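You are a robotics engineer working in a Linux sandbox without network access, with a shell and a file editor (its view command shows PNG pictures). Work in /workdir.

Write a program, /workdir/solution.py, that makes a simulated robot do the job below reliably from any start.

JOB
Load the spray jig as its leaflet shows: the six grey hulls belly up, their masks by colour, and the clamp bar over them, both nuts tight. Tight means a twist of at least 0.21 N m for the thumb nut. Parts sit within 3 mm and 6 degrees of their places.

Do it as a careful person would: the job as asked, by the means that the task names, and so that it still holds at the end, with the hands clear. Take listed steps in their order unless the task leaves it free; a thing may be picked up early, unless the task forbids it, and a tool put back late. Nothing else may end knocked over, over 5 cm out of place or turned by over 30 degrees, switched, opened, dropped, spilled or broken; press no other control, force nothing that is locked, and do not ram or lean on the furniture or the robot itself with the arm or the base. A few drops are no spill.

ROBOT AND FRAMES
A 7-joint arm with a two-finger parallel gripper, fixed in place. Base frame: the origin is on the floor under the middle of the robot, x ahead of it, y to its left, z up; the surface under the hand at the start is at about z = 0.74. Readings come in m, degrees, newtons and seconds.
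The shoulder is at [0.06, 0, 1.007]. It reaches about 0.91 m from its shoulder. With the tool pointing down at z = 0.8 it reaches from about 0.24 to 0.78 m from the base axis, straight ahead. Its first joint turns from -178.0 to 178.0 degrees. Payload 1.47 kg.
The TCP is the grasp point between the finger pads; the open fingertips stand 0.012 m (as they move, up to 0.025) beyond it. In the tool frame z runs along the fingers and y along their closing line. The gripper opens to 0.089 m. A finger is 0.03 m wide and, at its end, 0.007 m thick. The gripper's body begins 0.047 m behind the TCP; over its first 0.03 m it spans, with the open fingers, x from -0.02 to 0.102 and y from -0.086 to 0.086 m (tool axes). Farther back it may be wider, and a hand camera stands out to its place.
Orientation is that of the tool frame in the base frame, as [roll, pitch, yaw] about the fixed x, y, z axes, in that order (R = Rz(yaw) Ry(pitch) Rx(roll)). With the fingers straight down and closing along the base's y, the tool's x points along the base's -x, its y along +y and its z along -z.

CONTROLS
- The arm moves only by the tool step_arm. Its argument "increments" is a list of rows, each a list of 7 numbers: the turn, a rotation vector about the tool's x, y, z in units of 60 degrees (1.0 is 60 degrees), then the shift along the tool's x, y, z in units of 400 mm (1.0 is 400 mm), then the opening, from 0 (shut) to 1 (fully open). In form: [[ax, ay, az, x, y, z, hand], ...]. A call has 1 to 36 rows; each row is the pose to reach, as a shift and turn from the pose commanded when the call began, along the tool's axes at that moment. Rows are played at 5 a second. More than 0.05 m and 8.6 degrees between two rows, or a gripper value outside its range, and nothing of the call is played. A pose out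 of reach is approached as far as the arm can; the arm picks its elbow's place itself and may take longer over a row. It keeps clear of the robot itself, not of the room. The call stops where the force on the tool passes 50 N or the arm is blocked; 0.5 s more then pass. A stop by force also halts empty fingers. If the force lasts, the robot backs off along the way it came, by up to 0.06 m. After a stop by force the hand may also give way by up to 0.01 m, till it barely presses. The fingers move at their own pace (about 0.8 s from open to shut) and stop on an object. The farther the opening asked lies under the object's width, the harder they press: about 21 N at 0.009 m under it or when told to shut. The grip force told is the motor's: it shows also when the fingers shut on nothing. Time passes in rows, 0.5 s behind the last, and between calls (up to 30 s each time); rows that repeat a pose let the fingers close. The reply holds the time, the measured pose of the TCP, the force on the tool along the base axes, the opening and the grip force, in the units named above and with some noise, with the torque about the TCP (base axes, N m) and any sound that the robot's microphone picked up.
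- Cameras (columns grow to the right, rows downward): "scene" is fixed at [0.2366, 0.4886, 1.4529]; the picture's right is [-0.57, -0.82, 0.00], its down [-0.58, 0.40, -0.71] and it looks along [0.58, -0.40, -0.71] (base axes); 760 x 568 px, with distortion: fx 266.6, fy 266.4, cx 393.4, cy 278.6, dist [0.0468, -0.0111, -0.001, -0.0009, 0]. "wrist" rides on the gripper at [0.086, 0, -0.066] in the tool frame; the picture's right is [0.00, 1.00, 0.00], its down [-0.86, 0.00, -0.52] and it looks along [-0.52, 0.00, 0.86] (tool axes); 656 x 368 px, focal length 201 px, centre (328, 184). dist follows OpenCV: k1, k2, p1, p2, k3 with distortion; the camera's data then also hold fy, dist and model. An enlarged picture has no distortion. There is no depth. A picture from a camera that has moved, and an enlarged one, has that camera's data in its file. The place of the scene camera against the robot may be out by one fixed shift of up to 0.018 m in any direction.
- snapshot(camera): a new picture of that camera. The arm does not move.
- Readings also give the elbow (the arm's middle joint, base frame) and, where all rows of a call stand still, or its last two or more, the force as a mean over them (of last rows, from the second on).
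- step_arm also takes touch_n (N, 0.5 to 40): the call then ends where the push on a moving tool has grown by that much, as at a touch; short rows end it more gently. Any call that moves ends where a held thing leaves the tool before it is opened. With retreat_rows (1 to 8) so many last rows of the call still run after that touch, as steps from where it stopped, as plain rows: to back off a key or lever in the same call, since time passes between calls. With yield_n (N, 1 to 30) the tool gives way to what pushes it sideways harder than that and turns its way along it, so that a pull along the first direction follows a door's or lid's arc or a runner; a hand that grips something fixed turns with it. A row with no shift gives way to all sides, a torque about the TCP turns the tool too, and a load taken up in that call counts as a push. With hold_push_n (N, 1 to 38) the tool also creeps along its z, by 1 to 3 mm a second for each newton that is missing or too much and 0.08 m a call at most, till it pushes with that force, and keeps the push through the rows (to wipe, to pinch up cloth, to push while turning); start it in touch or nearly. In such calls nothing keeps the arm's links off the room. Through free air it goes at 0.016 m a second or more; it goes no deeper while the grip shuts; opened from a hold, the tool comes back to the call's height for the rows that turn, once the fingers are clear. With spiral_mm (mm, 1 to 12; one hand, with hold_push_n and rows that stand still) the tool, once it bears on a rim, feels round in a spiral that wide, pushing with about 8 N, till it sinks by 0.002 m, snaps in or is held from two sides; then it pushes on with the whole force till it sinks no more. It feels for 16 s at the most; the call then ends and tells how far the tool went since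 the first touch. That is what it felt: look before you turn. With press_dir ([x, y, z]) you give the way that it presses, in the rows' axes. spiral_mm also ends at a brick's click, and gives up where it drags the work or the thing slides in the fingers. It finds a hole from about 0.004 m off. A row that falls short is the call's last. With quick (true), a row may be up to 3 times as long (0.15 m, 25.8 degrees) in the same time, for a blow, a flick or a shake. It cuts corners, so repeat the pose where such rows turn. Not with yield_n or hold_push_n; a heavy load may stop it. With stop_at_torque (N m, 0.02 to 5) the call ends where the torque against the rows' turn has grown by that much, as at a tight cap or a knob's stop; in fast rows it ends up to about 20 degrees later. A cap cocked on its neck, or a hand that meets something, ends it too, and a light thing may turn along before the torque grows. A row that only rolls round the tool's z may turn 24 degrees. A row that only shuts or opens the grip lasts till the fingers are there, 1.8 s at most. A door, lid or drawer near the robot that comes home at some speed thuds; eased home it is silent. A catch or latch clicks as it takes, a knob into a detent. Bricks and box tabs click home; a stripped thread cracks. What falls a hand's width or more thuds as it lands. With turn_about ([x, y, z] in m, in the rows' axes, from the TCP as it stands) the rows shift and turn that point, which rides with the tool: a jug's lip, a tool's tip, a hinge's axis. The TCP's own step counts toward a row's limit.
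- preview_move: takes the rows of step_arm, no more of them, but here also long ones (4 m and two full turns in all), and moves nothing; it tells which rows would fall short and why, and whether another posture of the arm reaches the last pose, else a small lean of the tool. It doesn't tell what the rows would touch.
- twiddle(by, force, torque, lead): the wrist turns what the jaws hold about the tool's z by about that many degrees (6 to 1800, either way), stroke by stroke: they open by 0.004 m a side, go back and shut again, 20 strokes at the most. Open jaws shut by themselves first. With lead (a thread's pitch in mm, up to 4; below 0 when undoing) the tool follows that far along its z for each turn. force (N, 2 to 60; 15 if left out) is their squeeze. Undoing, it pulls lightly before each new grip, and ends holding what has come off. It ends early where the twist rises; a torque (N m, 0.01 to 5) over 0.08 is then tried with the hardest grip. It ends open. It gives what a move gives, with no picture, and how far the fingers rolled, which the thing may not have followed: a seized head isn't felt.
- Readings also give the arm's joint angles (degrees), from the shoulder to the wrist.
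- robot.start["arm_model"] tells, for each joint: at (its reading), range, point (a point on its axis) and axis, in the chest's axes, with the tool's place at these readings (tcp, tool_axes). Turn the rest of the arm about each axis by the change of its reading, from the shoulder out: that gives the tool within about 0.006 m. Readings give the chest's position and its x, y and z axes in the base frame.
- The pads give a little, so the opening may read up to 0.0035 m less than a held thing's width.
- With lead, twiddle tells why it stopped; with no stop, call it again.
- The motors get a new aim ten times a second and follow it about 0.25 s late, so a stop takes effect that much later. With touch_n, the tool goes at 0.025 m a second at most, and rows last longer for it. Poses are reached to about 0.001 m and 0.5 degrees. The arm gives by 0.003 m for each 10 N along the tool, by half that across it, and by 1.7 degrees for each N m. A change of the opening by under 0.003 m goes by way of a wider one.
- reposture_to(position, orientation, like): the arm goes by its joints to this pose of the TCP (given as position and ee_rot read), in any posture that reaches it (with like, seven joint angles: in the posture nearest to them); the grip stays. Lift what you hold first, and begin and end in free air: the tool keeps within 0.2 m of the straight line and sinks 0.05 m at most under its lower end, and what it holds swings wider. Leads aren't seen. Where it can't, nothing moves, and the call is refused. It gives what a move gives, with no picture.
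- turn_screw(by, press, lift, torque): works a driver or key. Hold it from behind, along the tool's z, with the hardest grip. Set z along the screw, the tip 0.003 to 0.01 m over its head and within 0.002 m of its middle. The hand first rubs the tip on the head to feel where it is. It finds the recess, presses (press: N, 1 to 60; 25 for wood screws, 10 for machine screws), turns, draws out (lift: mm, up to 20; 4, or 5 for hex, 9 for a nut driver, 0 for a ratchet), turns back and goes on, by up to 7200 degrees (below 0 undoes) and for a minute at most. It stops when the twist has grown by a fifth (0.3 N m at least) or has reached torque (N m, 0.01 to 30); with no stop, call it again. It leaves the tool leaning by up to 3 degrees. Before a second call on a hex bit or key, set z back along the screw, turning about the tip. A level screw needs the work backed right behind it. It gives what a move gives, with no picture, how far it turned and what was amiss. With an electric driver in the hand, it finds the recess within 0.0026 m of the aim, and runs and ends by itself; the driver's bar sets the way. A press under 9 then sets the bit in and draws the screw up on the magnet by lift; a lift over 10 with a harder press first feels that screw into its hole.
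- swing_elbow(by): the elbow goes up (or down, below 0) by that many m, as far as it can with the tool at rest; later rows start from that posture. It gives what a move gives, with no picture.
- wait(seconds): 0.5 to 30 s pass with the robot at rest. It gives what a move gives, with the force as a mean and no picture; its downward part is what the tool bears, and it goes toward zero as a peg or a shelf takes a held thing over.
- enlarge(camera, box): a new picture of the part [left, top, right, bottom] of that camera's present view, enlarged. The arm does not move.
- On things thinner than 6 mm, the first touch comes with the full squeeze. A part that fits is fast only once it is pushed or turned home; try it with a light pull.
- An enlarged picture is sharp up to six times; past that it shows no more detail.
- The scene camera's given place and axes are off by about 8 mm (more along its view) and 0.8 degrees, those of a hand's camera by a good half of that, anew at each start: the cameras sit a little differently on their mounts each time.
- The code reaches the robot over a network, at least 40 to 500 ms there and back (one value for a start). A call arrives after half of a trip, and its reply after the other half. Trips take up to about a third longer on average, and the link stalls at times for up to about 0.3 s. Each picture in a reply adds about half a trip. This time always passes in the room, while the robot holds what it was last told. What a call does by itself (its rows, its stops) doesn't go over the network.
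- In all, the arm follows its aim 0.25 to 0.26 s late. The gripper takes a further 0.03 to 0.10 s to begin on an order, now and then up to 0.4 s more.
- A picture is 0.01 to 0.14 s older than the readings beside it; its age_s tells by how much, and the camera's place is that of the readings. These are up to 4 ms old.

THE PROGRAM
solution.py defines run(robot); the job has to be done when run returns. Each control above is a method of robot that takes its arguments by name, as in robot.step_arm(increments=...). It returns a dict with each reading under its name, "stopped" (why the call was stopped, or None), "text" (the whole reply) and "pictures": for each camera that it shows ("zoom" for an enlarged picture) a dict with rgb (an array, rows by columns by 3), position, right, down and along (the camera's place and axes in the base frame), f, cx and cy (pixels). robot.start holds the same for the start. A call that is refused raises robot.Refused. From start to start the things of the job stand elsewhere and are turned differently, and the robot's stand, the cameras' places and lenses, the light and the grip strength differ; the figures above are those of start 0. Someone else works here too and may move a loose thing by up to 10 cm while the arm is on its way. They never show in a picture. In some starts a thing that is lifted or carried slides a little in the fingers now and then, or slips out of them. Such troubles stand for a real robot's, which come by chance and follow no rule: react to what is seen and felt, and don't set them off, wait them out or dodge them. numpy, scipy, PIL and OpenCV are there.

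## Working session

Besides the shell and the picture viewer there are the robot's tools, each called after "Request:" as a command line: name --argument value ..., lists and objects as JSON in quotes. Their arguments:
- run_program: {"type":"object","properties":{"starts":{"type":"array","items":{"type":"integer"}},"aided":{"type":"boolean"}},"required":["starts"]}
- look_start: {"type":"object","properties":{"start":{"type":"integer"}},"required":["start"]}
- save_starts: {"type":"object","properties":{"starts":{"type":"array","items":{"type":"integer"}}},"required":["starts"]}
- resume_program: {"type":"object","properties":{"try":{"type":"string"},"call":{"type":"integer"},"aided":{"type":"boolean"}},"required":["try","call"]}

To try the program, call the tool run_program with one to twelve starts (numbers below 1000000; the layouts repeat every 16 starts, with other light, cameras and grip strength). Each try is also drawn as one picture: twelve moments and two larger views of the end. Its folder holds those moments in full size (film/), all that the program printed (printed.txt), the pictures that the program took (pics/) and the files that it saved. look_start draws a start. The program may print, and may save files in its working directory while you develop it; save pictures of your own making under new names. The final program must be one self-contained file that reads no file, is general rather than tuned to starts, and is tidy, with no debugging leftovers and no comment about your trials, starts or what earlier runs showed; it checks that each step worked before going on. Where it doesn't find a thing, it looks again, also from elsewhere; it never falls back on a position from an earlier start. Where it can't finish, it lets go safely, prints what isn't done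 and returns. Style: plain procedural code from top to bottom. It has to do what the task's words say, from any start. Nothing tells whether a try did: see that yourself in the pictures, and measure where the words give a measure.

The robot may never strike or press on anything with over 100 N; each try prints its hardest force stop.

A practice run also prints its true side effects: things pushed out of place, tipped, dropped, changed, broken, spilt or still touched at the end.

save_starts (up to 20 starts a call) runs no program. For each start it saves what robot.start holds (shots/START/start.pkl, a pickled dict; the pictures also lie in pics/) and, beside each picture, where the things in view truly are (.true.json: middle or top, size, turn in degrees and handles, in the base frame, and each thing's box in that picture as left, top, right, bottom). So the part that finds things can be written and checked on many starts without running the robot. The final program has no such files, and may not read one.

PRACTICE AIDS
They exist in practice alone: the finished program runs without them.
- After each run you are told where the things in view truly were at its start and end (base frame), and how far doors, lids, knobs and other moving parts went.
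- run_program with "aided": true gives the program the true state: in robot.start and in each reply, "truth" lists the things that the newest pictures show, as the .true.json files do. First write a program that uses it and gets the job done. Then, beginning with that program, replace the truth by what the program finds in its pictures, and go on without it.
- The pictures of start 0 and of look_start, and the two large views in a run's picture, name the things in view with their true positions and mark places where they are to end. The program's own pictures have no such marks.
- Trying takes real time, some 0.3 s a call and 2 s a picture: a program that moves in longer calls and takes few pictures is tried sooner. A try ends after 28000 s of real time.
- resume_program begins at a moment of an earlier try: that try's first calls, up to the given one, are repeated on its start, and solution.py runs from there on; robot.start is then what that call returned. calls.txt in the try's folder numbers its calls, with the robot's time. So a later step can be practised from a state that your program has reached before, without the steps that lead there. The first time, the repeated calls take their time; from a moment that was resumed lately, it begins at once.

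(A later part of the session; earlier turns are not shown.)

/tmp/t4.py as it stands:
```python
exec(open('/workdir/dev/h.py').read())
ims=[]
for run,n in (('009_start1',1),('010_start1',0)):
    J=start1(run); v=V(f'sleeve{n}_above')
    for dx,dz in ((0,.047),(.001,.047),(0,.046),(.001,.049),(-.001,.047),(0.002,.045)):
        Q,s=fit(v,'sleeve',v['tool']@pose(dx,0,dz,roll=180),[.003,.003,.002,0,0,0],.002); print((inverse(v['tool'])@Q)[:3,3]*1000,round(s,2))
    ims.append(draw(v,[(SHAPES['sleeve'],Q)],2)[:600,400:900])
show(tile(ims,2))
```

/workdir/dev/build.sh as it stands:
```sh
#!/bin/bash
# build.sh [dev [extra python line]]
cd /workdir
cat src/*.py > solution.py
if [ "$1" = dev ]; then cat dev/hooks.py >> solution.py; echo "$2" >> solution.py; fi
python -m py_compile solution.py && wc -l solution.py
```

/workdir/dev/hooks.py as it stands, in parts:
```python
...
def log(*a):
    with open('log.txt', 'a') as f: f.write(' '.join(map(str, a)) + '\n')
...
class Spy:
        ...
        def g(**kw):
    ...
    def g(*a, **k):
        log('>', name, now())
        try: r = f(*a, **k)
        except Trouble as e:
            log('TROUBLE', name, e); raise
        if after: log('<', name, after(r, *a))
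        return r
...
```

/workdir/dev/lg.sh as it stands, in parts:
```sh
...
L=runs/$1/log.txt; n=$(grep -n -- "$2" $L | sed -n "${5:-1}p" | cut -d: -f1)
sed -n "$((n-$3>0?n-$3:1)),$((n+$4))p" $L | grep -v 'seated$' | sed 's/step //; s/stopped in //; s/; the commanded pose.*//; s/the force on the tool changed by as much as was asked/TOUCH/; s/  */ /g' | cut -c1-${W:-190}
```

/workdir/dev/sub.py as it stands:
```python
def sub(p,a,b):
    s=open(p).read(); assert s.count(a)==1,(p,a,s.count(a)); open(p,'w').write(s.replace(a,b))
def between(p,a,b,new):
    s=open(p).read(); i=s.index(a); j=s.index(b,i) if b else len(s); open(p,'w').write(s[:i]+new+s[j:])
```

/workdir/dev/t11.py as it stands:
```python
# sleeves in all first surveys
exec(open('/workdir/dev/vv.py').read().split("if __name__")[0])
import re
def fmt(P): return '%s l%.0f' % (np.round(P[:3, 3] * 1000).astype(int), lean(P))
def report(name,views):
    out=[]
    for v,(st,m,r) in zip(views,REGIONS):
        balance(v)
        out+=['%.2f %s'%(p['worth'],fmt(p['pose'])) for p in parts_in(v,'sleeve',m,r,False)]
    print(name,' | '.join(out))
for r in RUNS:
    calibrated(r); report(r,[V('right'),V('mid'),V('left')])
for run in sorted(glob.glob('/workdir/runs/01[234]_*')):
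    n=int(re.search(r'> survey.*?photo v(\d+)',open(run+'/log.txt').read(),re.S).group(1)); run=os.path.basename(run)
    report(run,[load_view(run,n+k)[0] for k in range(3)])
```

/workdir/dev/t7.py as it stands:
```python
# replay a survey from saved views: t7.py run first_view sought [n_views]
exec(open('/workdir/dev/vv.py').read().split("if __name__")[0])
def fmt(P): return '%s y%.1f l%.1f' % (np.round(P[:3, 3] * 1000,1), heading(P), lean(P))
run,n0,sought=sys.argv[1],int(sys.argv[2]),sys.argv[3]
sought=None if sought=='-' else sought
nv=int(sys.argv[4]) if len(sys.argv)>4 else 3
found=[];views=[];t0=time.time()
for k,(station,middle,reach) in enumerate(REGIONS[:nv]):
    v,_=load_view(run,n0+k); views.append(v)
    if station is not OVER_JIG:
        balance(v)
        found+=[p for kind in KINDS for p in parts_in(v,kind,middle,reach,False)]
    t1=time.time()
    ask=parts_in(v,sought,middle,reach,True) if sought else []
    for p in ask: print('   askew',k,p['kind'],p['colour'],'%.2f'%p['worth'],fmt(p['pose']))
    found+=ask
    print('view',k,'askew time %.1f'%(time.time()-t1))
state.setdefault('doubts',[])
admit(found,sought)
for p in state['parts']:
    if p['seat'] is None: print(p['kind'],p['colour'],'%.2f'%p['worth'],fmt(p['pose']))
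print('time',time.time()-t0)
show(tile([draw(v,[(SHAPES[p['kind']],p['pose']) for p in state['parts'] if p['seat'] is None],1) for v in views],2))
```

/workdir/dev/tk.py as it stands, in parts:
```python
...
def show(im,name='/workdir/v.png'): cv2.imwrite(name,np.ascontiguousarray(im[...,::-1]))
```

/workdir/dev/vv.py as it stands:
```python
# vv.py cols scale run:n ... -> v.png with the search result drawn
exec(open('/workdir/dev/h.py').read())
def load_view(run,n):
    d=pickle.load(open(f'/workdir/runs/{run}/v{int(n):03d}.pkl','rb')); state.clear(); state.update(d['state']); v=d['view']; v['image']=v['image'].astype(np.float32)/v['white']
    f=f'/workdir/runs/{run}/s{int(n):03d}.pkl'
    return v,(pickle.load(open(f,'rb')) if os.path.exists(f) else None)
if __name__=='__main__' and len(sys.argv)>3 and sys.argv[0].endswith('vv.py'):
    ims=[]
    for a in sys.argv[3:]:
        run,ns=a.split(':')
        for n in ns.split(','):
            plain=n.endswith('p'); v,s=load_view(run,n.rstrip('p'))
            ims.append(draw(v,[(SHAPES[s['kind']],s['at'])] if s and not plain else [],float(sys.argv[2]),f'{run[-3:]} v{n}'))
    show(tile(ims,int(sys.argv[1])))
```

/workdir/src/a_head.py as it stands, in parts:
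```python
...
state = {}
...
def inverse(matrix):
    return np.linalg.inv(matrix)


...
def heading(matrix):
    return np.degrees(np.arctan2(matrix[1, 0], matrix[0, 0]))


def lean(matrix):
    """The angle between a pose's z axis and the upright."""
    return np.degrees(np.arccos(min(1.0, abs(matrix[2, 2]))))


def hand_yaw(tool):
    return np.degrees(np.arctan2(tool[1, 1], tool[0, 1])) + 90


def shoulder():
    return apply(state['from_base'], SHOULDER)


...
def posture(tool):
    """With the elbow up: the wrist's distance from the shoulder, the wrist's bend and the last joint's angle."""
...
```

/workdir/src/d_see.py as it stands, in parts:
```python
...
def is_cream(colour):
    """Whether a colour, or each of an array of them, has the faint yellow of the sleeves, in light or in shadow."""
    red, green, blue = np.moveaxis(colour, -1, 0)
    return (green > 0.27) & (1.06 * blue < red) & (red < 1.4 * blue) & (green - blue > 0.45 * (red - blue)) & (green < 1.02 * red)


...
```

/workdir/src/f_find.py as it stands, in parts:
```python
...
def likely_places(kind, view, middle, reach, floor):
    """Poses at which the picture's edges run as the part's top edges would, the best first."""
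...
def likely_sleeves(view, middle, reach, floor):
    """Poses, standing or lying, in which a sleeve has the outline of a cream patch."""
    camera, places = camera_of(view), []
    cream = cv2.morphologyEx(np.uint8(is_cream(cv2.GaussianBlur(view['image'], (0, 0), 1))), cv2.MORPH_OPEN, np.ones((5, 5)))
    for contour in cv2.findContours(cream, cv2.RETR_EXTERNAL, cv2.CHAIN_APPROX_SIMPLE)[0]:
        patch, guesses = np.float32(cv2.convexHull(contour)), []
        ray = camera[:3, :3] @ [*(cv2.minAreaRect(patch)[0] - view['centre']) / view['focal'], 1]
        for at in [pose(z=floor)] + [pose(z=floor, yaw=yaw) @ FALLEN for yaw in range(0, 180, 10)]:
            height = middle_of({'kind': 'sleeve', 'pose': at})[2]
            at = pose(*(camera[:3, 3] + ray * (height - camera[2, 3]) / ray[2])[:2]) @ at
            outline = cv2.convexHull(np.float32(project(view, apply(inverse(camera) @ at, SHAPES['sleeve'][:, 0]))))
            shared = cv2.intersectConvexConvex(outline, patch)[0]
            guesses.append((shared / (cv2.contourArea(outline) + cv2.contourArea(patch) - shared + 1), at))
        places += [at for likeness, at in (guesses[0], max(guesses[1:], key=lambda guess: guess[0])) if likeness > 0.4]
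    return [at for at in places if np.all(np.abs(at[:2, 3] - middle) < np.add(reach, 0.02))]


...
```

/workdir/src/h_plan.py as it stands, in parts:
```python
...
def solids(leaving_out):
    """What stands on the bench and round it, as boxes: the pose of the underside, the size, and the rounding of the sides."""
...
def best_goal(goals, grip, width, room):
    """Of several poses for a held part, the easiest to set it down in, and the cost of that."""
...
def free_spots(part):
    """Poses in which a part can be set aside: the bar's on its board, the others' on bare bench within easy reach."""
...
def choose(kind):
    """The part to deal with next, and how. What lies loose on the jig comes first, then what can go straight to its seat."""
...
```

```bash
cd /workdir; cat > /tmp/e.py <<'EOF'
exec(open('/workdir/dev/sub.py').read())
sub('src/d_see.py',"green - blue > 0.45 *","green - blue > 0.35 *")
sub('src/f_find.py',"""    return [at for at in places if np.all(np.abs(at[:2, 3] - middle) < np.add(reach, 0.02))]
""","""    places = [at for at in places if np.all(np.abs(at[:2, 3] - middle) < np.add(reach, 0.02))]
    return places + likely_places('sleeve', view, middle, reach, floor)[:12]
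""")
sub('src/f_find.py',"in which a sleeve has the outline of a cream patch.","in which a sleeve has the outline of a cream patch, and those at which its end may show.")
EOF
python /tmp/e.py; python dev/t11.py | cut -c1-150; python dev/t7.py 014_start121 63 sleeve 4 | grep "^sleeve"; python dev/t7.py 012_start107 79 sleeve | grep ^sleeve; python dev/t7.py 014_start121 10 - | grep -v "^view"
```

```text
011_start100 0.35 [ -79 -170  741] l0 | 0.45 [-257   47  740] l0
011_start101 0.41 [-139 -153  743] l0 | 0.35 [-419  -11  737] l0
011_start102 0.46 [  31 -207  740] l0 | 0.30 [-257 -152  739] l0 | 0.32 [-255 -152  738] l0
011_start103 0.37 [ 240 -147  738] l0 | 0.41 [ 242 -146  738] l0 | -0.03 [-245 -106  744] l0 | 0.46 [-253 -110  738] l0
011_start106 0.28 [ 235 -173  738] l0 | 0.39 [ 238 -171  739] l0 | 0.44 [-284 -134  739] l0
011_start107 0.23 [ 141 -218  748] l87 | 0.35 [-267    4  738] l0
011_start108 0.55 [ 323 -202  740] l0 | 0.52 [-112 -203  740] l0
011_start109 0.27 [ 173 -157  740] l0 | 0.25 [-197 -161  740] l0
011_start110 0.53 [ 101 -204  739] l0 | 0.52 [-304 -207  739] l0
011_start111 0.48 [ 338 -204  740] l0 | 0.34 [-270 -165  739] l0
012_start100 0.31 [ -84 -178  740] l0 | 0.44 [-263   39  738] l0
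012_start104 0.10 [ 191 -200  745] l0 | 0.43 [ 190 -204  739] l0 | 0.34 [-254 -157  739] l0 | 0.34 [-253 -157  738] l0
012_start107 0.23 [ 147 -219  749] l88 | 0.39 [-262    2  739] l0
012_start110 0.52 [  91 -199  739] l0 | 0.04 [ -34 -157  741] l0 | 0.52 [-314 -204  739] l0
013_start100 0.36 [ -84 -177  741] l0 | 0.45 [-263   39  738] l0
013_start101 0.38 [-146 -152  743] l0 | 0.33 [-425   -8  738] l0
013_start103 0.36 [ 240 -144  737] l0 | 0.43 [ 243 -144  738] l0 | 0.38 [-254 -105  739] l0 | 0.46 [-253 -105  739] l0
013_start106 0.31 [ 241 -172  738] l0 | 0.38 [ 244 -171  738] l0 | 0.35 [-279 -134  739] l0 | 0.42 [-279 -133  739] l0
014_start107 0.21 [ 147 -219  749] l88 | 0.39 [-262    1  737] l0
014_start110 0.53 [  91 -199  739] l0 | 0.52 [-315 -204  739] l0
014_start112 0.42 [432 -71 738] l0 | 0.41 [-262  -67  739] l0 | 0.44 [-261  -67  739] l0
014_start121 0.09 [ 194 -160  741] l0 | 0.23 [-251 -171  738] l0 | 0.22 [ 201 -160  740] l0 | 0.22 [-248 -171  738] l0
sleeve cream 0.23 [ 196.7 -157.6  745.4] y0.0 l0.0
sleeve cream 0.15 [-215.8   -2.   750.8] y0.0 l0.0
sleeve cream 0.19 [-266.8    3.7  750.9] y101.1 l90.0
bar blue 0.25 [  -7.3 -116.6  753.8] y1.1 l0.0
mask green 0.28 [349.1  -5.7 739.9] y179.3 l0.0
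mask black 0.28 [321.9  65.  739.8] y7.6 l0.0
mask green 0.24 [402.9 213.8 740. ] y4.7 l0.0
mask brown 0.24 [ 338.6 -162.4  739.9] y175.3 l0.0
mask black 0.20 [427.3 -74.7 740. ] y2.8 l0.0
mask brown 0.16 [325.3 142.  740. ] y4.1 l0.0
hull grey 0.31 [-308.1  -82.6  740.1] y-9.5 l0.0
hull grey 0.28 [-377.6 -172.3  740.1] y8.5 l0.0
hull grey 0.26 [-337.   203.2  740.1] y-3.5 l0.0
hull grey 0.23 [-365.4  135.2  740.1] y-2.1 l0.0
hull grey 0.18 [-301.1   -6.   740. ] y2.2 l0.0
hull grey 0.15 [-339.7   63.6  740. ] y2.2 l0.0
nut brass 0.28 [ -86.4 -170.9  745.1] y-0.0 l0.0
nut brass 0.26 [ 141.6 -165.3  745.5] y0.0 l0.0
sleeve cream 0.23 [-249.8 -170.   739.3] y0.0 l0.0
sleeve cream 0.22 [ 197.3 -157.5  744.8] y0.0 l0.0
washer grey 0.16 [  19.7 -171.2  752.2] y-0.0 l0.0
washer grey 0.11 [ -30.8 -173.6  748.5] y0.0 l0.0
time 9.254366159439087
```

```bash
cd /workdir; cat > dev/t14.py <<'EOF'
exec(open('/workdir/dev/vv.py').read().split("if __name__")[0])
def fmt(P): return '%s y%.0f l%.0f' % (np.round(P[:3, 3] * 1000).astype(int), heading(P), lean(P))
run,n,kind=sys.argv[1:4]
load_view(run,n); print('shoulder',shoulder())
for p in state['parts']:
    if p['seat'] is None: print(p['kind'],fmt(p['pose']),p.get('measured'))
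    if len(sys.argv)>4: p['measured']=True
t0=time.time(); part,way,plan=choose(kind); T=plan['tool']; print(way.__name__,fmt(part['pose']),'tool',fmt(T),hand_yaw(T),posture(T),plan['opening'],time.time()-t0)
if way is regrasping_plan:
    grip=inverse(T)@plan['pose']; c,g=best_goal(free_spots(part),grip,plan['width'],solids(part)); print('goal',fmt(g),'tool',fmt(g@inverse(grip)),posture(g@inverse(grip)))
EOF
python dev/t14.py 014_start107 98 nut; python dev/t14.py 014_start107 104 nut 1;  python dev/t4.py 107 110 | cut -c1-400
```

```text
shoulder [-0.08 -0.37  1.01]
nut [ -51 -176  747] y0 l24 True
regrasping_plan [ -51 -176  747] y0 l24 tool [ -51 -177  779] y90 l16 90.24907664722458 (np.float64(0.18806418332349756), np.float64(44.53027845194667), np.float64(-5.556952694981324)) 0.041 4.1777567863464355
goal [-330 -130  740] y136 l0 tool [-339 -122  770] y136 l40 (np.float64(0.453020512618029), np.float64(76.34801586401838), np.float64(6.445146409568159e-15))
shoulder [-0.08 -0.37  1.01]
nut [ -52 -181  739] y1 l20 None
regrasping_plan [ -52 -181  739] y1 l20 tool [ -54 -182  777] y108 l21 109.97302633243407 (np.float64(0.18940680253848038), np.float64(46.18666315378459), np.float64(-5.215549494370792)) 0.041 2.647646188735962
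goal [-330 -130  740] y136 l0 tool [-340 -124  775] y151 l40 (np.float64(0.4493306995607571), np.float64(76.18845625194268), np.float64(-6.286145176702794))
107 16s/2.5 h:-3>-34 h:133>-27 h:126>-18 h:123>-9 h:118>0 hDRAG9(109) h:122>10 m:16>0 m:31>-9 m:41>10 m:56>71 m:-38>55 m~10:143>48 s:-4>3 s~39:29>-144 b:65>76 w:-35>50 w~10:-16>-56 nASIDE~9:-9>-10 n:0>3 nASIDE~19:-4>0 n:0>5
110 7s/1.2 h:129>-28 h:117>-21 h:110>-15 h:104>-7 h:110>0 hDRAG9(150) h:102>7 m:28>0 m:49>-7 m:50>7 m:50>-28 m~15:-43>99 m~40:-71>128 s:6>-1 s:-5>-2 b:75>78 w:-12>-76 w:-21>57 n:-5>-1 n:-4>-2
```

```bash
cd /workdir; dev/build.sh dev "DEV['drop']={'hull':.3,'mask':.3,'sleeve':.4,'bar':.5,'washer':.4,'nut':.4}"
```

```text
1456 solution.py
```

Request:
run_program --starts '[123,121,116,118]'

```text
start 123: the program ran to its end; ended at 1089 s after 500 calls; force stops 0; side effects: jig sleeve on the floor; picture: runs/015_start123/film.png
truly, at the start (base frame, m): spray jig middle [0.423, -0.09, 0.775], turned -90.0 degrees; primed hull middle [0.252, 0.272, 0.749], turned 58.0 degrees; primed hull middle [0.332, 0.259, 0.749], turned -90.0 degrees; primed hull middle [0.402, 0.289, 0.749], turned -87.0 degrees; primed hull middle [0.468, 0.257, 0.749], turned -92.0 degrees; primed hull middle [0.56, 0.229, 0.749], turned -93.0 degrees; spray mask middle [0.417, -0.413, 0.754], turned -90.0 degrees; spray mask middle [0.271, -0.461, 0.754], turned -82.0 degrees; spray mask middle [0.345, -0.43, 0.754], turned -88.0 degrees; spray mask middle [0.528, -0.358, 0.754], turned 176.0 degrees; spray mask middle [0.625, -0.47, 0.754], turned -98.0 degrees; spray mask middle [0.546, -0.469, 0.754], turned 84.0 degrees; clamp bar middle [0.319, -0.117, 0.758], turned -90.0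 degrees; spacer sleeve middle [0.428, 0.178, 0.758], turned 149.0 degrees; thick washer middle [0.265, -0.092, 0.755], turned 90.0 degrees; spacer sleeve middle [0.224, -0.23, 0.748], turned -89.0 degrees
truly, at the end (base frame, m): spray jig middle [0.423, -0.09, 0.775], turned -90.0 degrees; primed hull middle [0.424, -0.25, 0.761], turned 0.0 degrees; primed hull middle [0.424, -0.185, 0.761], turned 0.0 degrees; primed hull middle [0.424, -0.122, 0.761], turned 1.0 degrees; primed hull middle [0.423, -0.057, 0.761], turned 0.0 degrees; primed hull middle [0.422, 0.007, 0.761], turned 0.0 degrees; primed hull middle [0.424, 0.071, 0.761], turned 0.0 degrees; spray mask middle [0.423, 0.071, 0.775], turned 0.0 degrees; spray mask middle [0.424, 0.007, 0.775], turned 0.0 degrees; spray mask middle [0.423, -0.057, 0.775], turned 0.0 degrees; spray mask middle [0.424, -0.122, 0.775], turned 180.0 degrees; spray mask middle [0.423, -0.185, 0.775], turned 0.0 degrees; spray mask middle [0.424, -0.25, 0.775], turned 0.0 degrees; clamp bar middle [0.319, -0.117, 0.758], turned -90.0 degrees; spacer sleeve middle [0.423, 0.122, 0.77], turned 132.0 degrees; thick washer middle [0.265, -0.092, 0.755], turned 90.0 degrees
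Setback: a move was cut short: forced drop of hull.
Setback: a move was cut short: the arm fell short.
Setback: a move was cut short: forced drop of mask.
Setback: a move was cut short: forced drop of mask.
Setback: a move was cut short: forced drop of sleeve.
Setback: no loose sleeve was found.
Setback: a sleeve is not where it was thought to be.
Setback: a sleeve is not where it was thought to be.
Setback: a sleeve is not where it was thought to be.
Setback: a sleeve is not where it was thought to be.
Setback: a sleeve is not where it was thought to be.
Not done: 1 x sleeve not in place, 1 x bar not in place, 2 x washer not in place, 2 x nut not in place.

start 121: the program ran to its end; ended at 1849 s after 895 calls; force stops 0; side effects: jig nut on the floor; picture: runs/015_start121/film.png
truly, at the start (base frame, m): spray jig middle [0.363, 0.377, 0.775], turned -45.0 degrees; primed hull middle [-0.022, 0.52, 0.749], turned -37.0 degrees; primed hull middle [0.091, 0.534, 0.749], turned -55.0 degrees; primed hull middle [0.151, 0.583, 0.749], turned -43.0 degrees; primed hull middle [0.173, 0.66, 0.749], turned -43.0 degrees; primed hull middle [0.206, 0.729, 0.749], turned -47.0 degrees; primed hull middle [0.275, 0.757, 0.749], turned -49.0 degrees; spray mask middle [0.608, 0.121, 0.754], turned -46.0 degrees; spray mask middle [0.49, 0.019, 0.754], turned 130.0 degrees; spray mask middle [0.614, 0.017, 0.754], turned 137.0 degrees; spray mask middle [0.696, 0.242, 0.754], turned -41.0 degrees; spray mask middle [0.802, 0.238, 0.754], turned -41.0 degrees; spray mask middle [0.639, 0.191, 0.754], turned -38.0 degrees; clamp bar middle [0.279, 0.296, 0.758], turned -44.0 degrees; spacer sleeve middle [0.071, 0.431, 0.758], turned -19.0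 degrees; thick washer middle [0.223, 0.274, 0.755], turned 136.0 degrees
truly, at the end (base frame, m): spray jig middle [0.363, 0.377, 0.775], turned -45.0 degrees; primed hull middle [0.477, 0.265, 0.761], turned 45.0 degrees; primed hull middle [0.431, 0.31, 0.761], turned 45.0 degrees; primed hull middle [0.385, 0.354, 0.761], turned 45.0 degrees; primed hull middle [0.34, 0.4, 0.761], turned 45.0 degrees; primed hull middle [0.249, 0.49, 0.761], turned 45.0 degrees; primed hull middle [0.295, 0.445, 0.761], turned 45.0 degrees; spray mask middle [0.25, 0.49, 0.775], turned 45.0 degrees; spray mask middle [0.295, 0.444, 0.775], turned 45.0 degrees; spray mask middle [0.34, 0.4, 0.775], turned -135.0 degrees; spray mask middle [0.385, 0.354, 0.775], turned 45.0 degrees; spray mask middle [0.431, 0.31, 0.775], turned -135.0 degrees; spray mask middle [0.475, 0.264, 0.775], turned 45.0 degrees; clamp bar middle [0.363, 0.378, 0.793], turned -45.0 degrees; spacer sleeve middle [0.213, 0.527, 0.77], turned -6.0 degrees; thick washer middle [0.513, 0.228, 0.799], turned -12.0 degrees
Setback: a move was cut short: forced drop of hull.
Setback: a move was cut short: forced drop of hull.
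Setback: a move was cut short: forced drop of hull.
Setback: a move was cut short: forced drop of hull.
Setback: a move was cut short: forced drop of hull.
Setback: a move was cut short: forced drop of mask.
Setback: a move was cut short: forced drop of mask.
Setback: a move was cut short: forced drop of sleeve.
Setback: a move was cut short: forced drop of sleeve.
Setback: a move was cut short: forced drop of sleeve.
Setback: a move was cut short: forced drop of washer.
Setback: something is in the way of the hand.
Setback: something is in the way of the hand.
Setback: a move was cut short: forced drop of nut.
Setback: a move was cut short: forced drop of nut.
Setback: no loose nut was found.
Setback: no loose nut was found.
Setback: no loose nut was found.
Setback: no loose nut was found.
Setback: no loose nut was found.
Setback: a nut is not where it was thought to be.
Setback: no loose nut was found.
Not done: 1 x nut not in place.

start 116: the program ran to its end; ended at 1820 s after 745 calls; force stops 0; side effects: none; picture: runs/015_start116/film.png
truly, at the start (base frame, m): spray jig middle [0.433, 0.377, 0.775], turned -45.0 degrees; primed hull middle [0.07, 0.529, 0.749], turned -62.0 degrees; primed hull middle [0.139, 0.573, 0.749], turned -46.0 degrees; primed hull middle [0.191, 0.608, 0.749], turned -44.0 degrees; primed hull middle [0.232, 0.658, 0.749], turned -40.0 degrees; primed hull middle [0.259, 0.737, 0.749], turned -46.0 degrees; primed hull middle [0.317, 0.787, 0.749], turned -64.0 degrees; spray mask middle [0.668, 0.131, 0.754], turned -47.0 degrees; spray mask middle [0.531, 0.047, 0.754], turned -49.0 degrees; spray mask middle [0.612, 0.085, 0.754], turned -42.0 degrees; spray mask middle [0.791, 0.221, 0.754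], turned -35.0 degrees; spray mask middle [0.826, 0.292, 0.754], turned -45.0 degrees; spray mask middle [0.722, 0.17, 0.754], turned -47.0 degrees; clamp bar middle [0.356, 0.299, 0.758], turned -45.0 degrees; spacer sleeve middle [0.284, 0.592, 0.758], turned 35.0 degrees; thick washer middle [0.3, 0.279, 0.755], turned 135.0 degrees
truly, at the end (base frame, m): spray jig middle [0.433, 0.377, 0.775], turned -45.0 degrees; primed hull middle [0.547, 0.264, 0.761], turned 45.0 degrees; primed hull middle [0.502, 0.309, 0.761], turned 45.0 degrees; primed hull middle [0.455, 0.354, 0.761], turned 45.0 degrees; primed hull middle [0.41, 0.399, 0.761], turned 45.0 degrees; primed hull middle [0.366, 0.445, 0.761], turned 45.0 degrees; primed hull middle [0.32, 0.49, 0.761], turned 45.0 degrees; spray mask middle [0.32, 0.49, 0.775], turned 45.0 degrees; spray mask middle [0.365, 0.445, 0.775], turned 45.0 degrees; spray mask middle [0.411, 0.399, 0.775], turned 45.0 degrees; spray mask middle [0.456, 0.355, 0.775], turned -135.0 degrees; spray mask middle [0.501, 0.309, 0.775], turned -135.0 degrees; spray mask middle [0.546, 0.264, 0.775], turned 45.0 degrees; clamp bar middle [0.433, 0.378, 0.793], turned -45.0 degrees; spacer sleeve middle [0.583, 0.226, 0.77], turned 119.0 degrees; thick washer middle [0.284, 0.527, 0.799], turned -125.0 degrees
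Setback: a move was cut short: forced drop of hull.
Setback: a move was cut short: stopped in row 9: the held thing left the tool; the commanded pose is now the measured one.
Setback: a move was cut short: forced drop of sleeve.
Setback: the fingers did not close on the washer as planned.
Setback: the fingers did not close on the washer as planned.
Setback: the washer cannot be set down as it is held.
Setback: the washer cannot be set down as it is held.
Setback: the washer cannot be set down as it is held.
Setback: the washer cannot be set down as it is held.
Setback: the washer cannot be set down as it is held.
Setback: the washer cannot be set down as it is held.
Setback: the washer cannot be set down as it is held.
Setback: the washer cannot be set down as it is held.
Setback: the washer cannot be set down as it is held.
Not done: 1 x washer not in place, 2 x nut not in place.

start 118: the program ran to its end; ended at 808 s after 373 calls; force stops 0; side effects: none; picture: runs/015_start118/film.png
truly, at the start (base frame, m): spray jig middle [0.473, -0.04, 0.775], turned -90.0 degrees; primed hull middle [0.303, 0.325, 0.749], turned 58.0 degrees; primed hull middle [0.392, 0.312, 0.749], turned -88.0 degrees; primed hull middle [0.46, 0.296, 0.749], turned -91.0 degrees; primed hull middle [0.532, 0.339, 0.749], turned -94.0 degrees; primed hull middle [0.603, 0.242, 0.749], turned -75.0 degrees; primed hull middle [0.691, 0.302, 0.749], turned -91.0 degrees; spray mask middle [0.465, -0.38, 0.754], turned -92.0 degrees; spray mask middle [0.308, -0.373, 0.754], turned -85.0 degrees; spray mask middle [0.382, -0.359, 0.754], turned -93.0 degrees; spray mask middle [0.607, -0.393, 0.754], turned -89.0 degrees; spray mask middle [0.679, -0.361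, 0.754], turned -83.0 degrees; spray mask middle [0.535, -0.38, 0.754], turned -90.0 degrees; clamp bar middle [0.363, -0.04, 0.758], turned -90.0 degrees; spacer sleeve middle [0.322, 0.216, 0.758], turned 130.0 degrees; thick washer middle [0.309, -0.015, 0.755], turned 90.0 degrees
truly, at the end (base frame, m): spray jig middle [0.473, -0.04, 0.775], turned -90.0 degrees; primed hull middle [0.473, -0.2, 0.761], turned 0.0 degrees; primed hull middle [0.473, -0.136, 0.761], turned 0.0 degrees; primed hull middle [0.474, -0.072, 0.761], turned 1.0 degrees; primed hull middle [0.473, -0.008, 0.761], turned 0.0 degrees; primed hull middle [0.474, 0.056, 0.761], turned 0.0 degrees; primed hull middle [0.472, 0.12, 0.761], turned 0.0 degrees; spray mask middle [0.473, 0.12, 0.775], turned 0.0 degrees; spray mask middle [0.473, 0.056, 0.775], turned 0.0 degrees; spray mask middle [0.473, -0.008, 0.775], turned 0.0 degrees; spray mask middle [0.607, -0.393, 0.754], turned -89.0 degrees; spray mask middle [0.679, -0.361, 0.754], turned -83.0 degrees; spray mask middle [0.467, -0.231, 0.777], turned -9.0 degrees; clamp bar middle [0.363, -0.04, 0.758], turned -90.0 degrees; spacer sleeve middle [0.322, 0.216, 0.758], turned 130.0 degrees; thick washer middle [0.309, -0.015, 0.755], turned 90.0 degrees
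Setback: a move was cut short: forced drop of hull.
Setback: a move was cut short: forced drop of mask.
Setback: a move was cut short: forced drop of mask.
Setback: a mask is not where it was thought to be.
Setback: a mask is not where it was thought to be.
Setback: a mask is not where it was thought to be.
Setback: a mask is not where it was thought to be.
Setback: a mask is not where it was thought to be.
Setback: a mask is not where it was thought to be.
Not done: 3 x mask not in place, 2 x sleeve not in place, 1 x bar not in place, 2 x washer not in place, 2 x nut not in place.
```

```bash
cd /workdir; cat > dev/drops.py <<'EOF'
# drops.py run...: each drop / trouble and what the next survey and look found
import sys,re
for run in sys.argv[1:]:
    print('==',run); L=open(f'/workdir/runs/{run}/log.txt').read().split('\n'); want=False; last=''; photo=''
    for i,l in enumerate(L):
        l=re.sub(r'\s+',' ',l)
        if l.startswith(' photo'): photo=l.split()[1]
        if l.startswith('FORCED'): print(i,l)
        if 'left the tool' in l and l.startswith(' c'): print(i,'REAL DROP',l[:50])
        if l.startswith('TROUBLE') and not L[i-1].startswith('TROUBLE'):
            if 'forced' not in l and 'left the tool' not in l: print(i,'  !',l[8:70],photo)
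            want=True
        if l.startswith('< choose') and want: last=l[9:l.index(' tool')]; want=False; look=True; print(i,'    ',last.replace('_plan',''),photo,end=' ')
        elif last and (l.startswith('< look_at ') or l.startswith('TROUBLE')): print('->',l[10:] if l[0]=='<' else 'x',photo); last=''
EOF
python dev/drops.py 015_start123 015_start121 015_start116 015_start118 | cut -c1-170
```

```text
== 015_start123
140 FORCED DROP hull row 10 at [-112.7 0. 851.3]
188      seating hull grey [-120.4 2.6 759.3] y60.6 l0.9 v024 -> hull [-121. 3.6 758.1] y60.2 l0.6 v025
388 FORCED DROP mask row 13 at [ 92. 0. 861.2]
435      seating mask brown [135.4 -0.6 768.7] y49.5 l1.3 v053 -> mask [134.5 -1. 770. ] y49.3 l0.1 v054
450 FORCED DROP mask row 5 at [-21.3 -0.5 860.1]
498      seating mask brown [ 15.2 0.2 769. ] y69.4 l0.5 v060 -> mask [ 15.2 -0.1 770.3] y69.3 l0.5 v061
742 FORCED DROP sleeve row 22 at [ 184.8 -120. 866.1]
788   ! choose no loose sleeve was found v091
831      seating sleeve cream [ -5.7 -153.9 757.7] y-0.2 l26.8 v097 836   ! look_at a sleeve is not where it was thought to be v098
-> x v098
880      seating sleeve cream [ 35.6 83.9 766. ] y0.1 l16.5 v104 885   ! look_at a sleeve is not where it was thought to be v105
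-> x v105
929      seating sleeve cream [-209.5 81.1 749.8] y-0.3 l23.6 v111 934   ! look_at a sleeve is not where it was thought to be v112
-> x v112
978      seating sleeve cream [ 39.7 -151.5 770.5] y-2.1 l27.1 v118 983   ! look_at a sleeve is not where it was thought to be v119
-> x v119
1026      seating sleeve cream [ 30.3 75.8 771.3] y-0.0 l5.7 v125 1031   ! look_at a sleeve is not where it was thought to be v126
-> x v126
== 015_start121
143 FORCED DROP hull row 18 at [ 26.4 -0.8 798.7]
191      seating hull grey [ 25.8 -1.5 756.5] y90.4 l0.9 v026 -> hull [ 26.2 0.1 752.6] y90.1 l0.7 v027
212 FORCED DROP hull row 1 at [-339.9 63.4 830.3]
260      seating hull grey [-340.5 62.2 740.1] y2.0 l0.0 v034 -> hull [-340.2 63. 740.2] y2.1 l0.1 v035
305 FORCED DROP hull row 32 at [-301. -68.8 790.1]
353      seating hull grey [-297.6 -67.7 740.1] y131.4 l0.0 v044 -> hull [-298.6 -66.6 740.4] y131.3 l0.8 v045
368 FORCED DROP hull row 11 at [-102. -0.4 834.6]
416      seating hull grey [-96.4 -1.8 759.1] y92.4 l8.6 v051 -> hull [-97.8 -1.2 754.9] y91.9 l7.5 v052
474 FORCED DROP hull row 1 at [-327.5 3.2 830.4]
522      seating hull grey [-328.3 3.9 740. ] y-3.3 l0.0 v062 -> hull [-328. 4.3 740.2] y-3.3 l0.1 v063
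577 FORCED DROP mask row 13 at [117.9 -0. 860.4]
624      seating mask black [426.6 -76.1 740. ] y2.5 l0.0 v075 -> mask [426.7 -76.8 739.8] y2.6 l0.2 v076
637 FORCED DROP mask row 13 at [ 70.6 0. 859.9]
685      seating mask black [ 86.2 -3.1 768.1] y62.3 l0.8 v082 -> mask [ 85.6 -3.1 769.6] y62.0 l0.5 v083
883 FORCED DROP sleeve row 12 at [-217.8 -2.2 867.8]
931      seating sleeve cream [-216.8 -17.3 750.7] y0.0 l0.0 v110 -> sleeve [-217.9 -16.8 752.1] y0.0 l0.2 v111
944 FORCED DROP sleeve row 2 at [-217.3 -37.5 866.9]
992      seating sleeve cream [-215.6 -24.8 751.1] y0.0 l0.0 v117 -> sleeve [-216.9 -24.5 752. ] y-0.0 l0.2 v118
1034 FORCED DROP sleeve row 2 at [ 195.7 -157.9 866.8]
1082      seating sleeve cream [ 195.7 -158.1 744.5] y0.0 l0.0 v127 -> sleeve [ 194.8 -157.9 745.7] y-0.0 l0.3 v128
1212 FORCED DROP washer row 20 at [206.2 -48.2 845. ]
1260      looking washer grey [205.7 -58.3 751. ] y0.0 l0.0 v149 -> washer [205.5 -57.6 752.7] y0.0 l0.9 v150
1276   ! pick_up something is in the way of the hand v151
1320      seating washer grey [205.6 -58.4 751.5] y0.0 l3.2 v157 -> washer [204.7 -57.7 753. ] y0.0 l0.6 v158
1329   ! pick_up something is in the way of the hand v158
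1373      seating washer grey [205.4 -58.4 751.9] y0.0 l3.6 v164 -> washer [205.3 -58.4 752.2] y-0.0 l0.3 v165
1423 FORCED DROP nut row 13 at [206.2 -0.2 852. ]
1470      seating nut brass [ -87.4 -171.3 745.5] y0.0 l0.0 v176 -> nut [ -87.3 -170.8 746.5] y0.0 l0.5 v177
1483 FORCED DROP nut row 18 at [-217.5 -2.3 850.4]
1530      seating nut brass [-225.9 -3.4 796.9] y0.0 l0.9 v183 -> nut [-218.6 -1.9 807.9] y-0.0 l0.7 v184
1618   ! choose no loose nut was found v192
1661   ! choose no loose nut was found v198
1704   ! choose no loose nut was found v204
1747   ! choose no loose nut was found v210
1790   ! choose no loose nut was found v216
1834      looking nut brass [-107.2 -42.3 754.7] y-2.9 l14.9 v222 1839   ! look_at a nut is not where it was thought to be v223
-> x v223
1882   ! choose no loose nut was found v229
== 015_start116
204 FORCED DROP hull row 8 at [-268.9 -0. 851.7]
252      seating hull grey [-281.4 -12. 740. ] y9.2 l0.0 v032 -> hull [-280.8 -12.1 740.2] y9.2 l1.1 v033
541 REAL DROP  c280 t552 step 19 [-255.2 -53. 867.3] hy105.1 l0.
588      seating sleeve cream [ -75. -174.2 744.9] y-0.0 l0.0 v071 -> sleeve [ -74.4 -174.1 745.2] y-0.0 l0.1 v072
637 FORCED DROP sleeve row 11 at [-213.8 -120. 849.9]
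685      seating sleeve cream [-241.2 -110.3 739.3] y0.0 l0.0 v081 -> sleeve [-241.7 -109.9 739.7] y-0.0 l0.1 v082
787   ! pick_up the fingers did not close on the washer as planned v094
831      seating washer grey [ 28.4 -170.7 752.3] y0.0 l0.0 v100 -> washer [ 28.7 -170.4 752.5] y-0.0 l0.5 v101
844   ! pick_up the fingers did not close on the washer as planned v101
888      seating washer grey [ 28.7 -171.2 751.9] y-0.0 l0.0 v107 -> washer [ 28.7 -170. 752.9] y0.0 l0.2 v108
904   ! lower the washer cannot be set down as it is held v108
910   ! lower the washer cannot be set down as it is held v108
955      seating washer grey [ 27.7 -169.6 751.6] y-0.0 l0.0 v114 -> washer [ 27.8 -169.3 752.4] y-0.0 l0.4 v115
969   ! lower the washer cannot be set down as it is held v115
1027      seating washer grey [ -24.5 -180.2 751.8] y-0.0 l0.0 v122 -> washer [ -24.2 -179.2 753.1] y0.0 l0.3 v123
1083   ! lower the washer cannot be set down as it is held v127
1089   ! lower the washer cannot be set down as it is held v127
1134      looking washer grey [ 301.8 -183.4 749.5] y0.0 l0.0 v133 -> washer [ 301.4 -190.8 739.7] y0.3 l0.3 v134
1156   ! lower the washer cannot be set down as it is held v135
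1162   ! lower the washer cannot be set down as it is held v135
1207      looking washer grey [ 301.8 -184.5 749.4] y0.0 l0.0 v141 -> washer [ 302.1 -192.3 739.8] y0.0 l0.1 v142
1228   ! lower the washer cannot be set down as it is held v143
1285      looking washer grey [ 329.8 -183.4 749.1] y0.0 l0.0 v150 -> washer [ 330.1 -189.3 739.6] y0.2 l0.1 v151
1307   ! lower the washer cannot be set down as it is held v152
1313   ! lower the washer cannot be set down as it is held v152
1358      looking washer grey [ 330.1 -181.7 748.8] y-0.0 l0.0 v158 -> washer [ 330.3 -189. 739.9] y2.8 l0.2 v159
1380   ! lower the washer cannot be set down as it is held v160
1438      looking washer grey [ 300. -184.3 748.7] y-0.0 l0.0 v167 -> washer [ 300.4 -190.5 740.1] y0.0 l0.2 v168
1462   ! lower the washer cannot be set down as it is held v169
1468   ! lower the washer cannot be set down as it is held v169
1513      looking washer grey [ 301.6 -185. 749.6] y-0.0 l0.0 v175 -> washer [ 300.4 -192. 740. ] y2.9 l0.2 v176
1534   ! lower the washer cannot be set down as it is held v177
== 015_start118
263 FORCED DROP hull row 19 at [-167.5 0.4 833.6]
311      seating hull grey [-165.1 -1.2 755.7] y90.6 l0.8 v036 -> hull [-167.6 0.8 753. ] y90.6 l0.6 v037
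399 FORCED DROP mask row 9 at [102.1 -0. 860.4]
447      seating mask green [132.4 0.9 768.7] y34.5 l1.2 v053 -> mask [132.1 1. 770.1] y34.3 l0.2 v054
492 FORCED DROP mask row 15 at [167.7 -0. 860. ]
540      seating mask black [179.6 -2.3 774.3] y82.2 l11.7 v063 545   ! look_at a mask is not where it was thought to be v064
-> x v064
589      seating mask black [196.2 -34.3 746.8] y81.7 l1.2 v070 594   ! look_at a mask is not where it was thought to be v071
-> x v071
638      seating mask black [201. 4.7 742.2] y83.1 l6.7 v077 643   ! look_at a mask is not where it was thought to be v078
-> x v078
687      seating mask black [204. 3. 741.2] y77.7 l15.9 v084 692   ! look_at a mask is not where it was thought to be v085
-> x v085
736      seating mask black [179.4 -2.8 774.9] y82.4 l7.1 v091 741   ! look_at a mask is not where it was thought to be v092
-> x v092
785      seating mask black [205.1 -16.3 742.2] y85.6 l8.3 v098 790   ! look_at a mask is not where it was thought to be v099
-> x v099
```

```bash
cd /workdir; x(){ sed -n "$2,$3p" runs/$1/log.txt | grep -v 'seated$' | sed 's/q\[.*\] m[^ ]* //; s/chest position.*\]\];//; s/step //; s/stopped in //; s/; the commanded pose.*//; s/the force on the tool changed by as much as was asked/TOUCH/; s/  */ /g' | cut -c1-150; echo; }; x 015_start121 1531 1600 | grep -v "photo\|> nut_h"; x 015_start116 776 790;  x 015_start116 893 912
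```

```text
< choose seating_plan nut brass [-225.9 -3.4 796.9] y0.0 l0.9 tool [-225.8 -3.9 825. ] y-180.0 l0.9 hy180 open 41
 c727 t1476 17 [-225.2 -3.9 870.4] hy179.9 l1.0 F[ 0.6 -0.2 0.9] Tz-0.01 w41.0/0 
> look_at t1476
 search v184 nut s0.42 [-216.1 -2. 805.4] y0.0 l1.3 moved [ 9.7 1.5 8.6 -1.1 -1.6 -0. ]
< look_at nut [-218.6 -1.9 807.9] y-0.0 l0.7
> screw_down t1476
 c729 t1478 2 [-226. -3.3 874.3] hy179.9 l1.0 F[-1.1 -0.3 0.3] Tz-0.03 w41.0/0 
 c730 t1481 15 [-218. -2. 848.7] hy-109.1 l0.2 F[ 0.2 1.3 -0.5] Tz-0.01 w40.3/0 
 search v185 nut s0.51 [-217.8 -2.9 807.7] y0.3 l0.7 moved [-0.1 -0.7 3.7 -0.7 -0.1 0. ]
< nut_height H 6.69
 c732 t1482 1 [-218. -2.2 848.6] hy-109.1 l0.2 F[-1.2 -0.6 0.7] Tz0.01 w40.3/0 
 c733 t1484 3 [-217.8 -2.5 835.2] hy-109.1 l0.3 F[ 0.1 -0.5 0.3] Tz0.00 w40.3/0 touch 
 c734 t1485 1 [-217.6 -2.3 835.1] hy-109.1 l0.3 F[ 0.2 -0.3 0.9] Tz0.00 w27.8/8 
 c735 t1488 12 [-217.3 -2. 834.2] hy-13.1 l0.1 F[3. 0.2 1.5] Tz-0.02 w27.3/8 hold_ stop_ 
 c736 t1489 1 [-218. -2.5 832.5] hy-12.6 l0.0 F[-0.3 0.2 0.4] Tz-0.01 w40.4/0 
 search v186 nut s0.50 [-217. -2.3 806.6] y0.3 l0.2 moved [ 0.8 -0.1 2.6 -0.1 -0.2 -0. ]
< nut_height H 5.60
 c738 t1492 13 [-218.3 -2.5 832.5] hy-108.7 l0.3 F[0.1 0.6 0.3] Tz0.01 w40.4/0 
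 c739 t1493 1 [-218. -2.1 833.8] hy-108.8 l0.2 F[-0.8 0.4 -0.2] Tz-0.02 w40.4/0 touch 
 c740 t1494 1 [-218. -2.2 833.8] hy-108.8 l0.2 F[ 0.6 -0.1 -0.9] Tz0.02 w40.4/0 
 c741 t1495 1 [-217.8 -2.1 835.2] hy-108.8 l0.2 F[ 0.4 -0.1 -0.3] Tz0.00 w40.4/0 
 c742 t1496 1 [-217.6 -2.3 835.1] hy-108.8 l0.2 F[-0.7 -0.6 -0.1] Tz-0.01 w28.0/9 
 c743 t1499 13 [-217.7 -2.1 834.1] hy-13.4 l0.0 F[ 0.6 -0.9 2.4] Tz0.04 w28.0/9 hold_ stop_ 
 c744 t1500 1 [-217.8 -2.4 832.4] hy-12.9 l0.0 F[ 0.5 -0.3 0. ] Tz0.00 w40.1/0 
 search v187 nut s0.51 [-216.7 -2.2 806. ] y0.3 l0.4 moved [ 1. 0. 2. 0.2 -0.4 0. ]
< nut_height H 5.00
 c746 t1504 13 [-218.6 -1.8 833.1] hy-108.6 l0.1 F[-0.1 0.9 0.1] Tz0.05 w40.1/0 
 c747 t1504 1 [-217.3 -2.3 833. ] hy-108.9 l0.0 F[-0.4 -0.3 -0.3] Tz0.01 w40.1/0 touch 
 c748 t1505 1 [-218.3 -2.9 834.5] hy-109.0 l0.0 F[-0.5 -0.7 0.6] Tz0.01 w40.1/0 
 c749 t1506 1 [-217.1 -2.4 834.1] hy-108.9 l0.0 F[-0.7 0.7 0.4] Tz0.04 w40.1/0 
 c750 t1507 1 [-217.4 -2.2 834.2] hy-108.9 l0.0 F[0.2 0.4 0. ] Tz-0.01 w28.0/9 
 c751 t1511 13 [-217.6 -2.1 833.2] hy-13.0 l0.3 F[-0.1 -1. 2.8] Tz0.04 w27.5/8 hold_ stop_ 
 c752 t1512 1 [-217.2 -2.1 832.1] hy-13.0 l0.3 F[ 0.2 0.5 -0.4] Tz-0.01 w40.7/0 
 search v188 nut s0.50 [-217. -2.4 805.1] y0.3 l0.4 moved [ 0.7 -0.2 1.1 0.1 -0.4 0. ]
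< nut_height H 4.05
 c754 t1515 12 [-218.3 -2.5 832.1] hy-108.8 l0.1 F[1.3 0. 0.2] Tz-0.01 w40.7/0 
 c755 t1516 1 [-218. -2.4 832. ] hy-109.1 l0.1 F[ 0.6 -0.2 0.5] Tz0.04 w40.7/0 touch 
 c756 t1516 1 [-218. -2.3 833.3] hy-109.1 l0.1 F[-0.4 -0.3 -0.2] Tz0.01 w40.7/0 
 c757 t1517 1 [-217.8 -2.4 833.4] hy-109.1 l0.2 F[ 0.5 -1. -0.2] Tz0.04 w28.1/8 
 c758 t1520 12 [-217.3 -2.1 832.5] hy-12.9 l0.3 F[ 0.2 -0.2 2.1] Tz-0.01 w28.1/8 hold_ stop_ 
 c759 t1522 1 [-217.3 -2.1 831.2] hy-12.8 l0.4 F[-0.3 0.3 -1. ] Tz0.01 w40.4/0 
 search v189 nut s0.48 [-217.2 -2.3 804.1] y0.3 l0.1 moved [ 0.6 -0. 0.1 0. -0.1 -0. ]
< nut_height H 3.15
 c761 t1525 12 [-217.6 -2.5 831.5] hy-108.8 l0.2 F[ 0.1 -0.4 -0.4] Tz0.01 w40.4/0 
 c762 t1525 1 [-217.7 -2.3 831.3] hy-108.9 l0.1 F[0.3 0. 0.8] Tz0.00 w40.4/0 touch 
 c763 t1526 1 [-218. -1.6 831.3] hy-108.9 l0.1 F[-0.3 -0.4 0.5] Tz0.02 w40.4/0 
 c764 t1527 1 [-218.2 -3. 832.4] hy-108.9 l0.1 F[0.4 0. 0.1] Tz0.01 w40.4/0 
 c765 t1528 1 [-217.4 -2.2 832.2] hy-108.9 l0.1 F[ 0.5 -0.5 0.9] Tz0.00 w40.4/0 
 c766 t1529 1 [-217.6 -2.1 832.2] hy-108.9 l0.1 F[0.5 1.1 0.2] Tz-0.02 w27.6/8 
 c767 t1532 13 [-217.6 -2.1 831.5] hy-12.9 l0.3 F[ 0.8 -1. 1.9] Tz0.02 w27.6/8 hold_ stop_ 
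 c768 t1533 1 [-217.6 -2.3 830. ] hy-12.9 l0.3 F[-0.1 0.5 -0.1] Tz-0.01 w40.4/0 
 search v190 nut s0.48 [-216.9 -2.2 803.7] y0.3 l0.3 moved [ 0.9 0. -0.3 -0. -0.3 0. ]
< nut_height H 2.71
 c770 t1536 13 [-218. -2.7 830.1] hy-108.6 l0.2 F[-1. -0.2 0.1] Tz-0.02 w40.4/0 
 c771 t1537 1 [-218.1 -2.5 831.2] hy-108.8 l0.2 F[-0.4 0.6 -0.4] Tz0.00 w40.4/0 touch 
 c772 t1538 1 [-217.6 -2.3 831.2] hy-108.9 l0.3 F[ 0.2 -0.6 0. ] Tz0.00 w28.1/8 
 c773 t1541 13 [-217.6 -1.8 830. ] hy-13.4 l0.1 F[ 1.3 -1.6 1.9] Tz-0.06 w28.1/8 hold_ stop_ 

 c398 t814 12 [ 27.9 -170.3 822.2] hy119.8 l9.9 F[-0.2 0.8 -0.2] Tz0.01 w34.8/0 
> look_at t814
 photo v094 c399 zoom 5.0
 search v094 washer s0.76 [ 28.5 -170. 752.7] y-0.0 l0.3 moved [ 0. 0.8 1.1 -0.3 0. -0. ]
< look_at washer [ 28.5 -170. 752.7] y-0.0 l0.3
> pick_up t814
 c400 t823 22 [ 28.6 -169.7 810.4] hy45.0 l0.2 F[-0.5 0. 0. ] Tz-0.03 w34.8/0 
 c401 t826 7 [ 27.3 -168.6 779.8] hy45.0 l0.2 F[ 0.3 -0.6 -0.6] Tz-0.01 w34.8/0 touch 
 c402 t826 1 [ 28.9 -170.4 779.2] hy45.0 l0.1 F[ 0. -0.1 -0.1] Tz0.00 w34.8/0 
 c403 t827 1 [ 28.6 -170.1 774.7] hy45.0 l0.2 F[ 1. -0.2 -0.2] Tz0.00 w34.8/0 touch 
 c404 t828 1 [ 28.6 -170.3 774.7] hy45.3 l0.2 F[ 0. -0.7 0.1] Tz0.13 w27.8/28 
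 c405 t830 1 [ 28.6 -170.3 774.7] hy44.8 l0.2 F[-0.6 -0.9 -0.2] Tz0.04 w35.5/0 
TROUBLE pick_up the fingers did not close on the washer as planned
> let_go t830
 c406 t831 1 [ 28.5 -170.2 774.7] hy44.8 l0.2 F[-0.4 -0.2 0. ] Tz-0.02 w39.0/0 

 search v108 washer s0.78 [ 28.7 -170. 752.9] y0.0 l0.2 moved [ 0.1 1.2 1.1 -0.1 -0.1 0. ]
< look_at washer [ 28.7 -170. 752.9] y0.0 l0.2
> pick_up t945
 c452 t955 23 [ 27.7 -169.4 810.6] hy120.0 l0.1 F[-0.5 -1. -0.4] Tz0.00 w35.3/0 
 c453 t957 7 [ 27.7 -170.4 779.2] hy120.0 l0.1 F[ 0. 0.1 -0.2] Tz-0.03 w35.3/0 touch 
 c454 t958 1 [ 28.7 -169.5 780.6] hy120.0 l0.1 F[ 0.2 -0.2 -0.2] Tz-0.03 w35.3/0 
 c455 t959 1 [ 28.9 -170.6 779.3] hy120.0 l0.1 F[-0.2 0. -0.3] Tz-0.01 w35.3/0 
 c456 t960 1 [ 29.3 -169.8 775.3] hy120.0 l0.1 F[-0.1 0.5 0.4] Tz-0.01 w35.3/0 touch 
 c457 t961 1 [ 29.1 -169.9 775.4] hy119.8 l0.1 F[ 0.4 0. -0.3] Tz-0.12 w21.5/28 
 c458 t962 4 [ 29.2 -169.5 796.3] hy120.0 l0.1 F[-0.2 -0.2 -0.6] Tz-0.02 w21.5/28 
> put_in_place t962
> lower t962
TROUBLE lower the washer cannot be set down as it is held
TROUBLE put_in_place the washer cannot be set down as it is held
> let_go t962
 c459 t964 1 [ 29.2 -169.8 796. ] hy120.0 l0.1 F[0.8 0.4 0.9] Tz-0.02 w21.5/28 
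> set_aside t964
> lower t964
TROUBLE lower the washer cannot be set down as it is held
TROUBLE set_aside the washer cannot be set down as it is held
```

```bash
cd /workdir; python dev/vv.py 2 1 015_start118:63p,64 015_start121:184,185 015_start116:94,108
```

```text
(no output)
```

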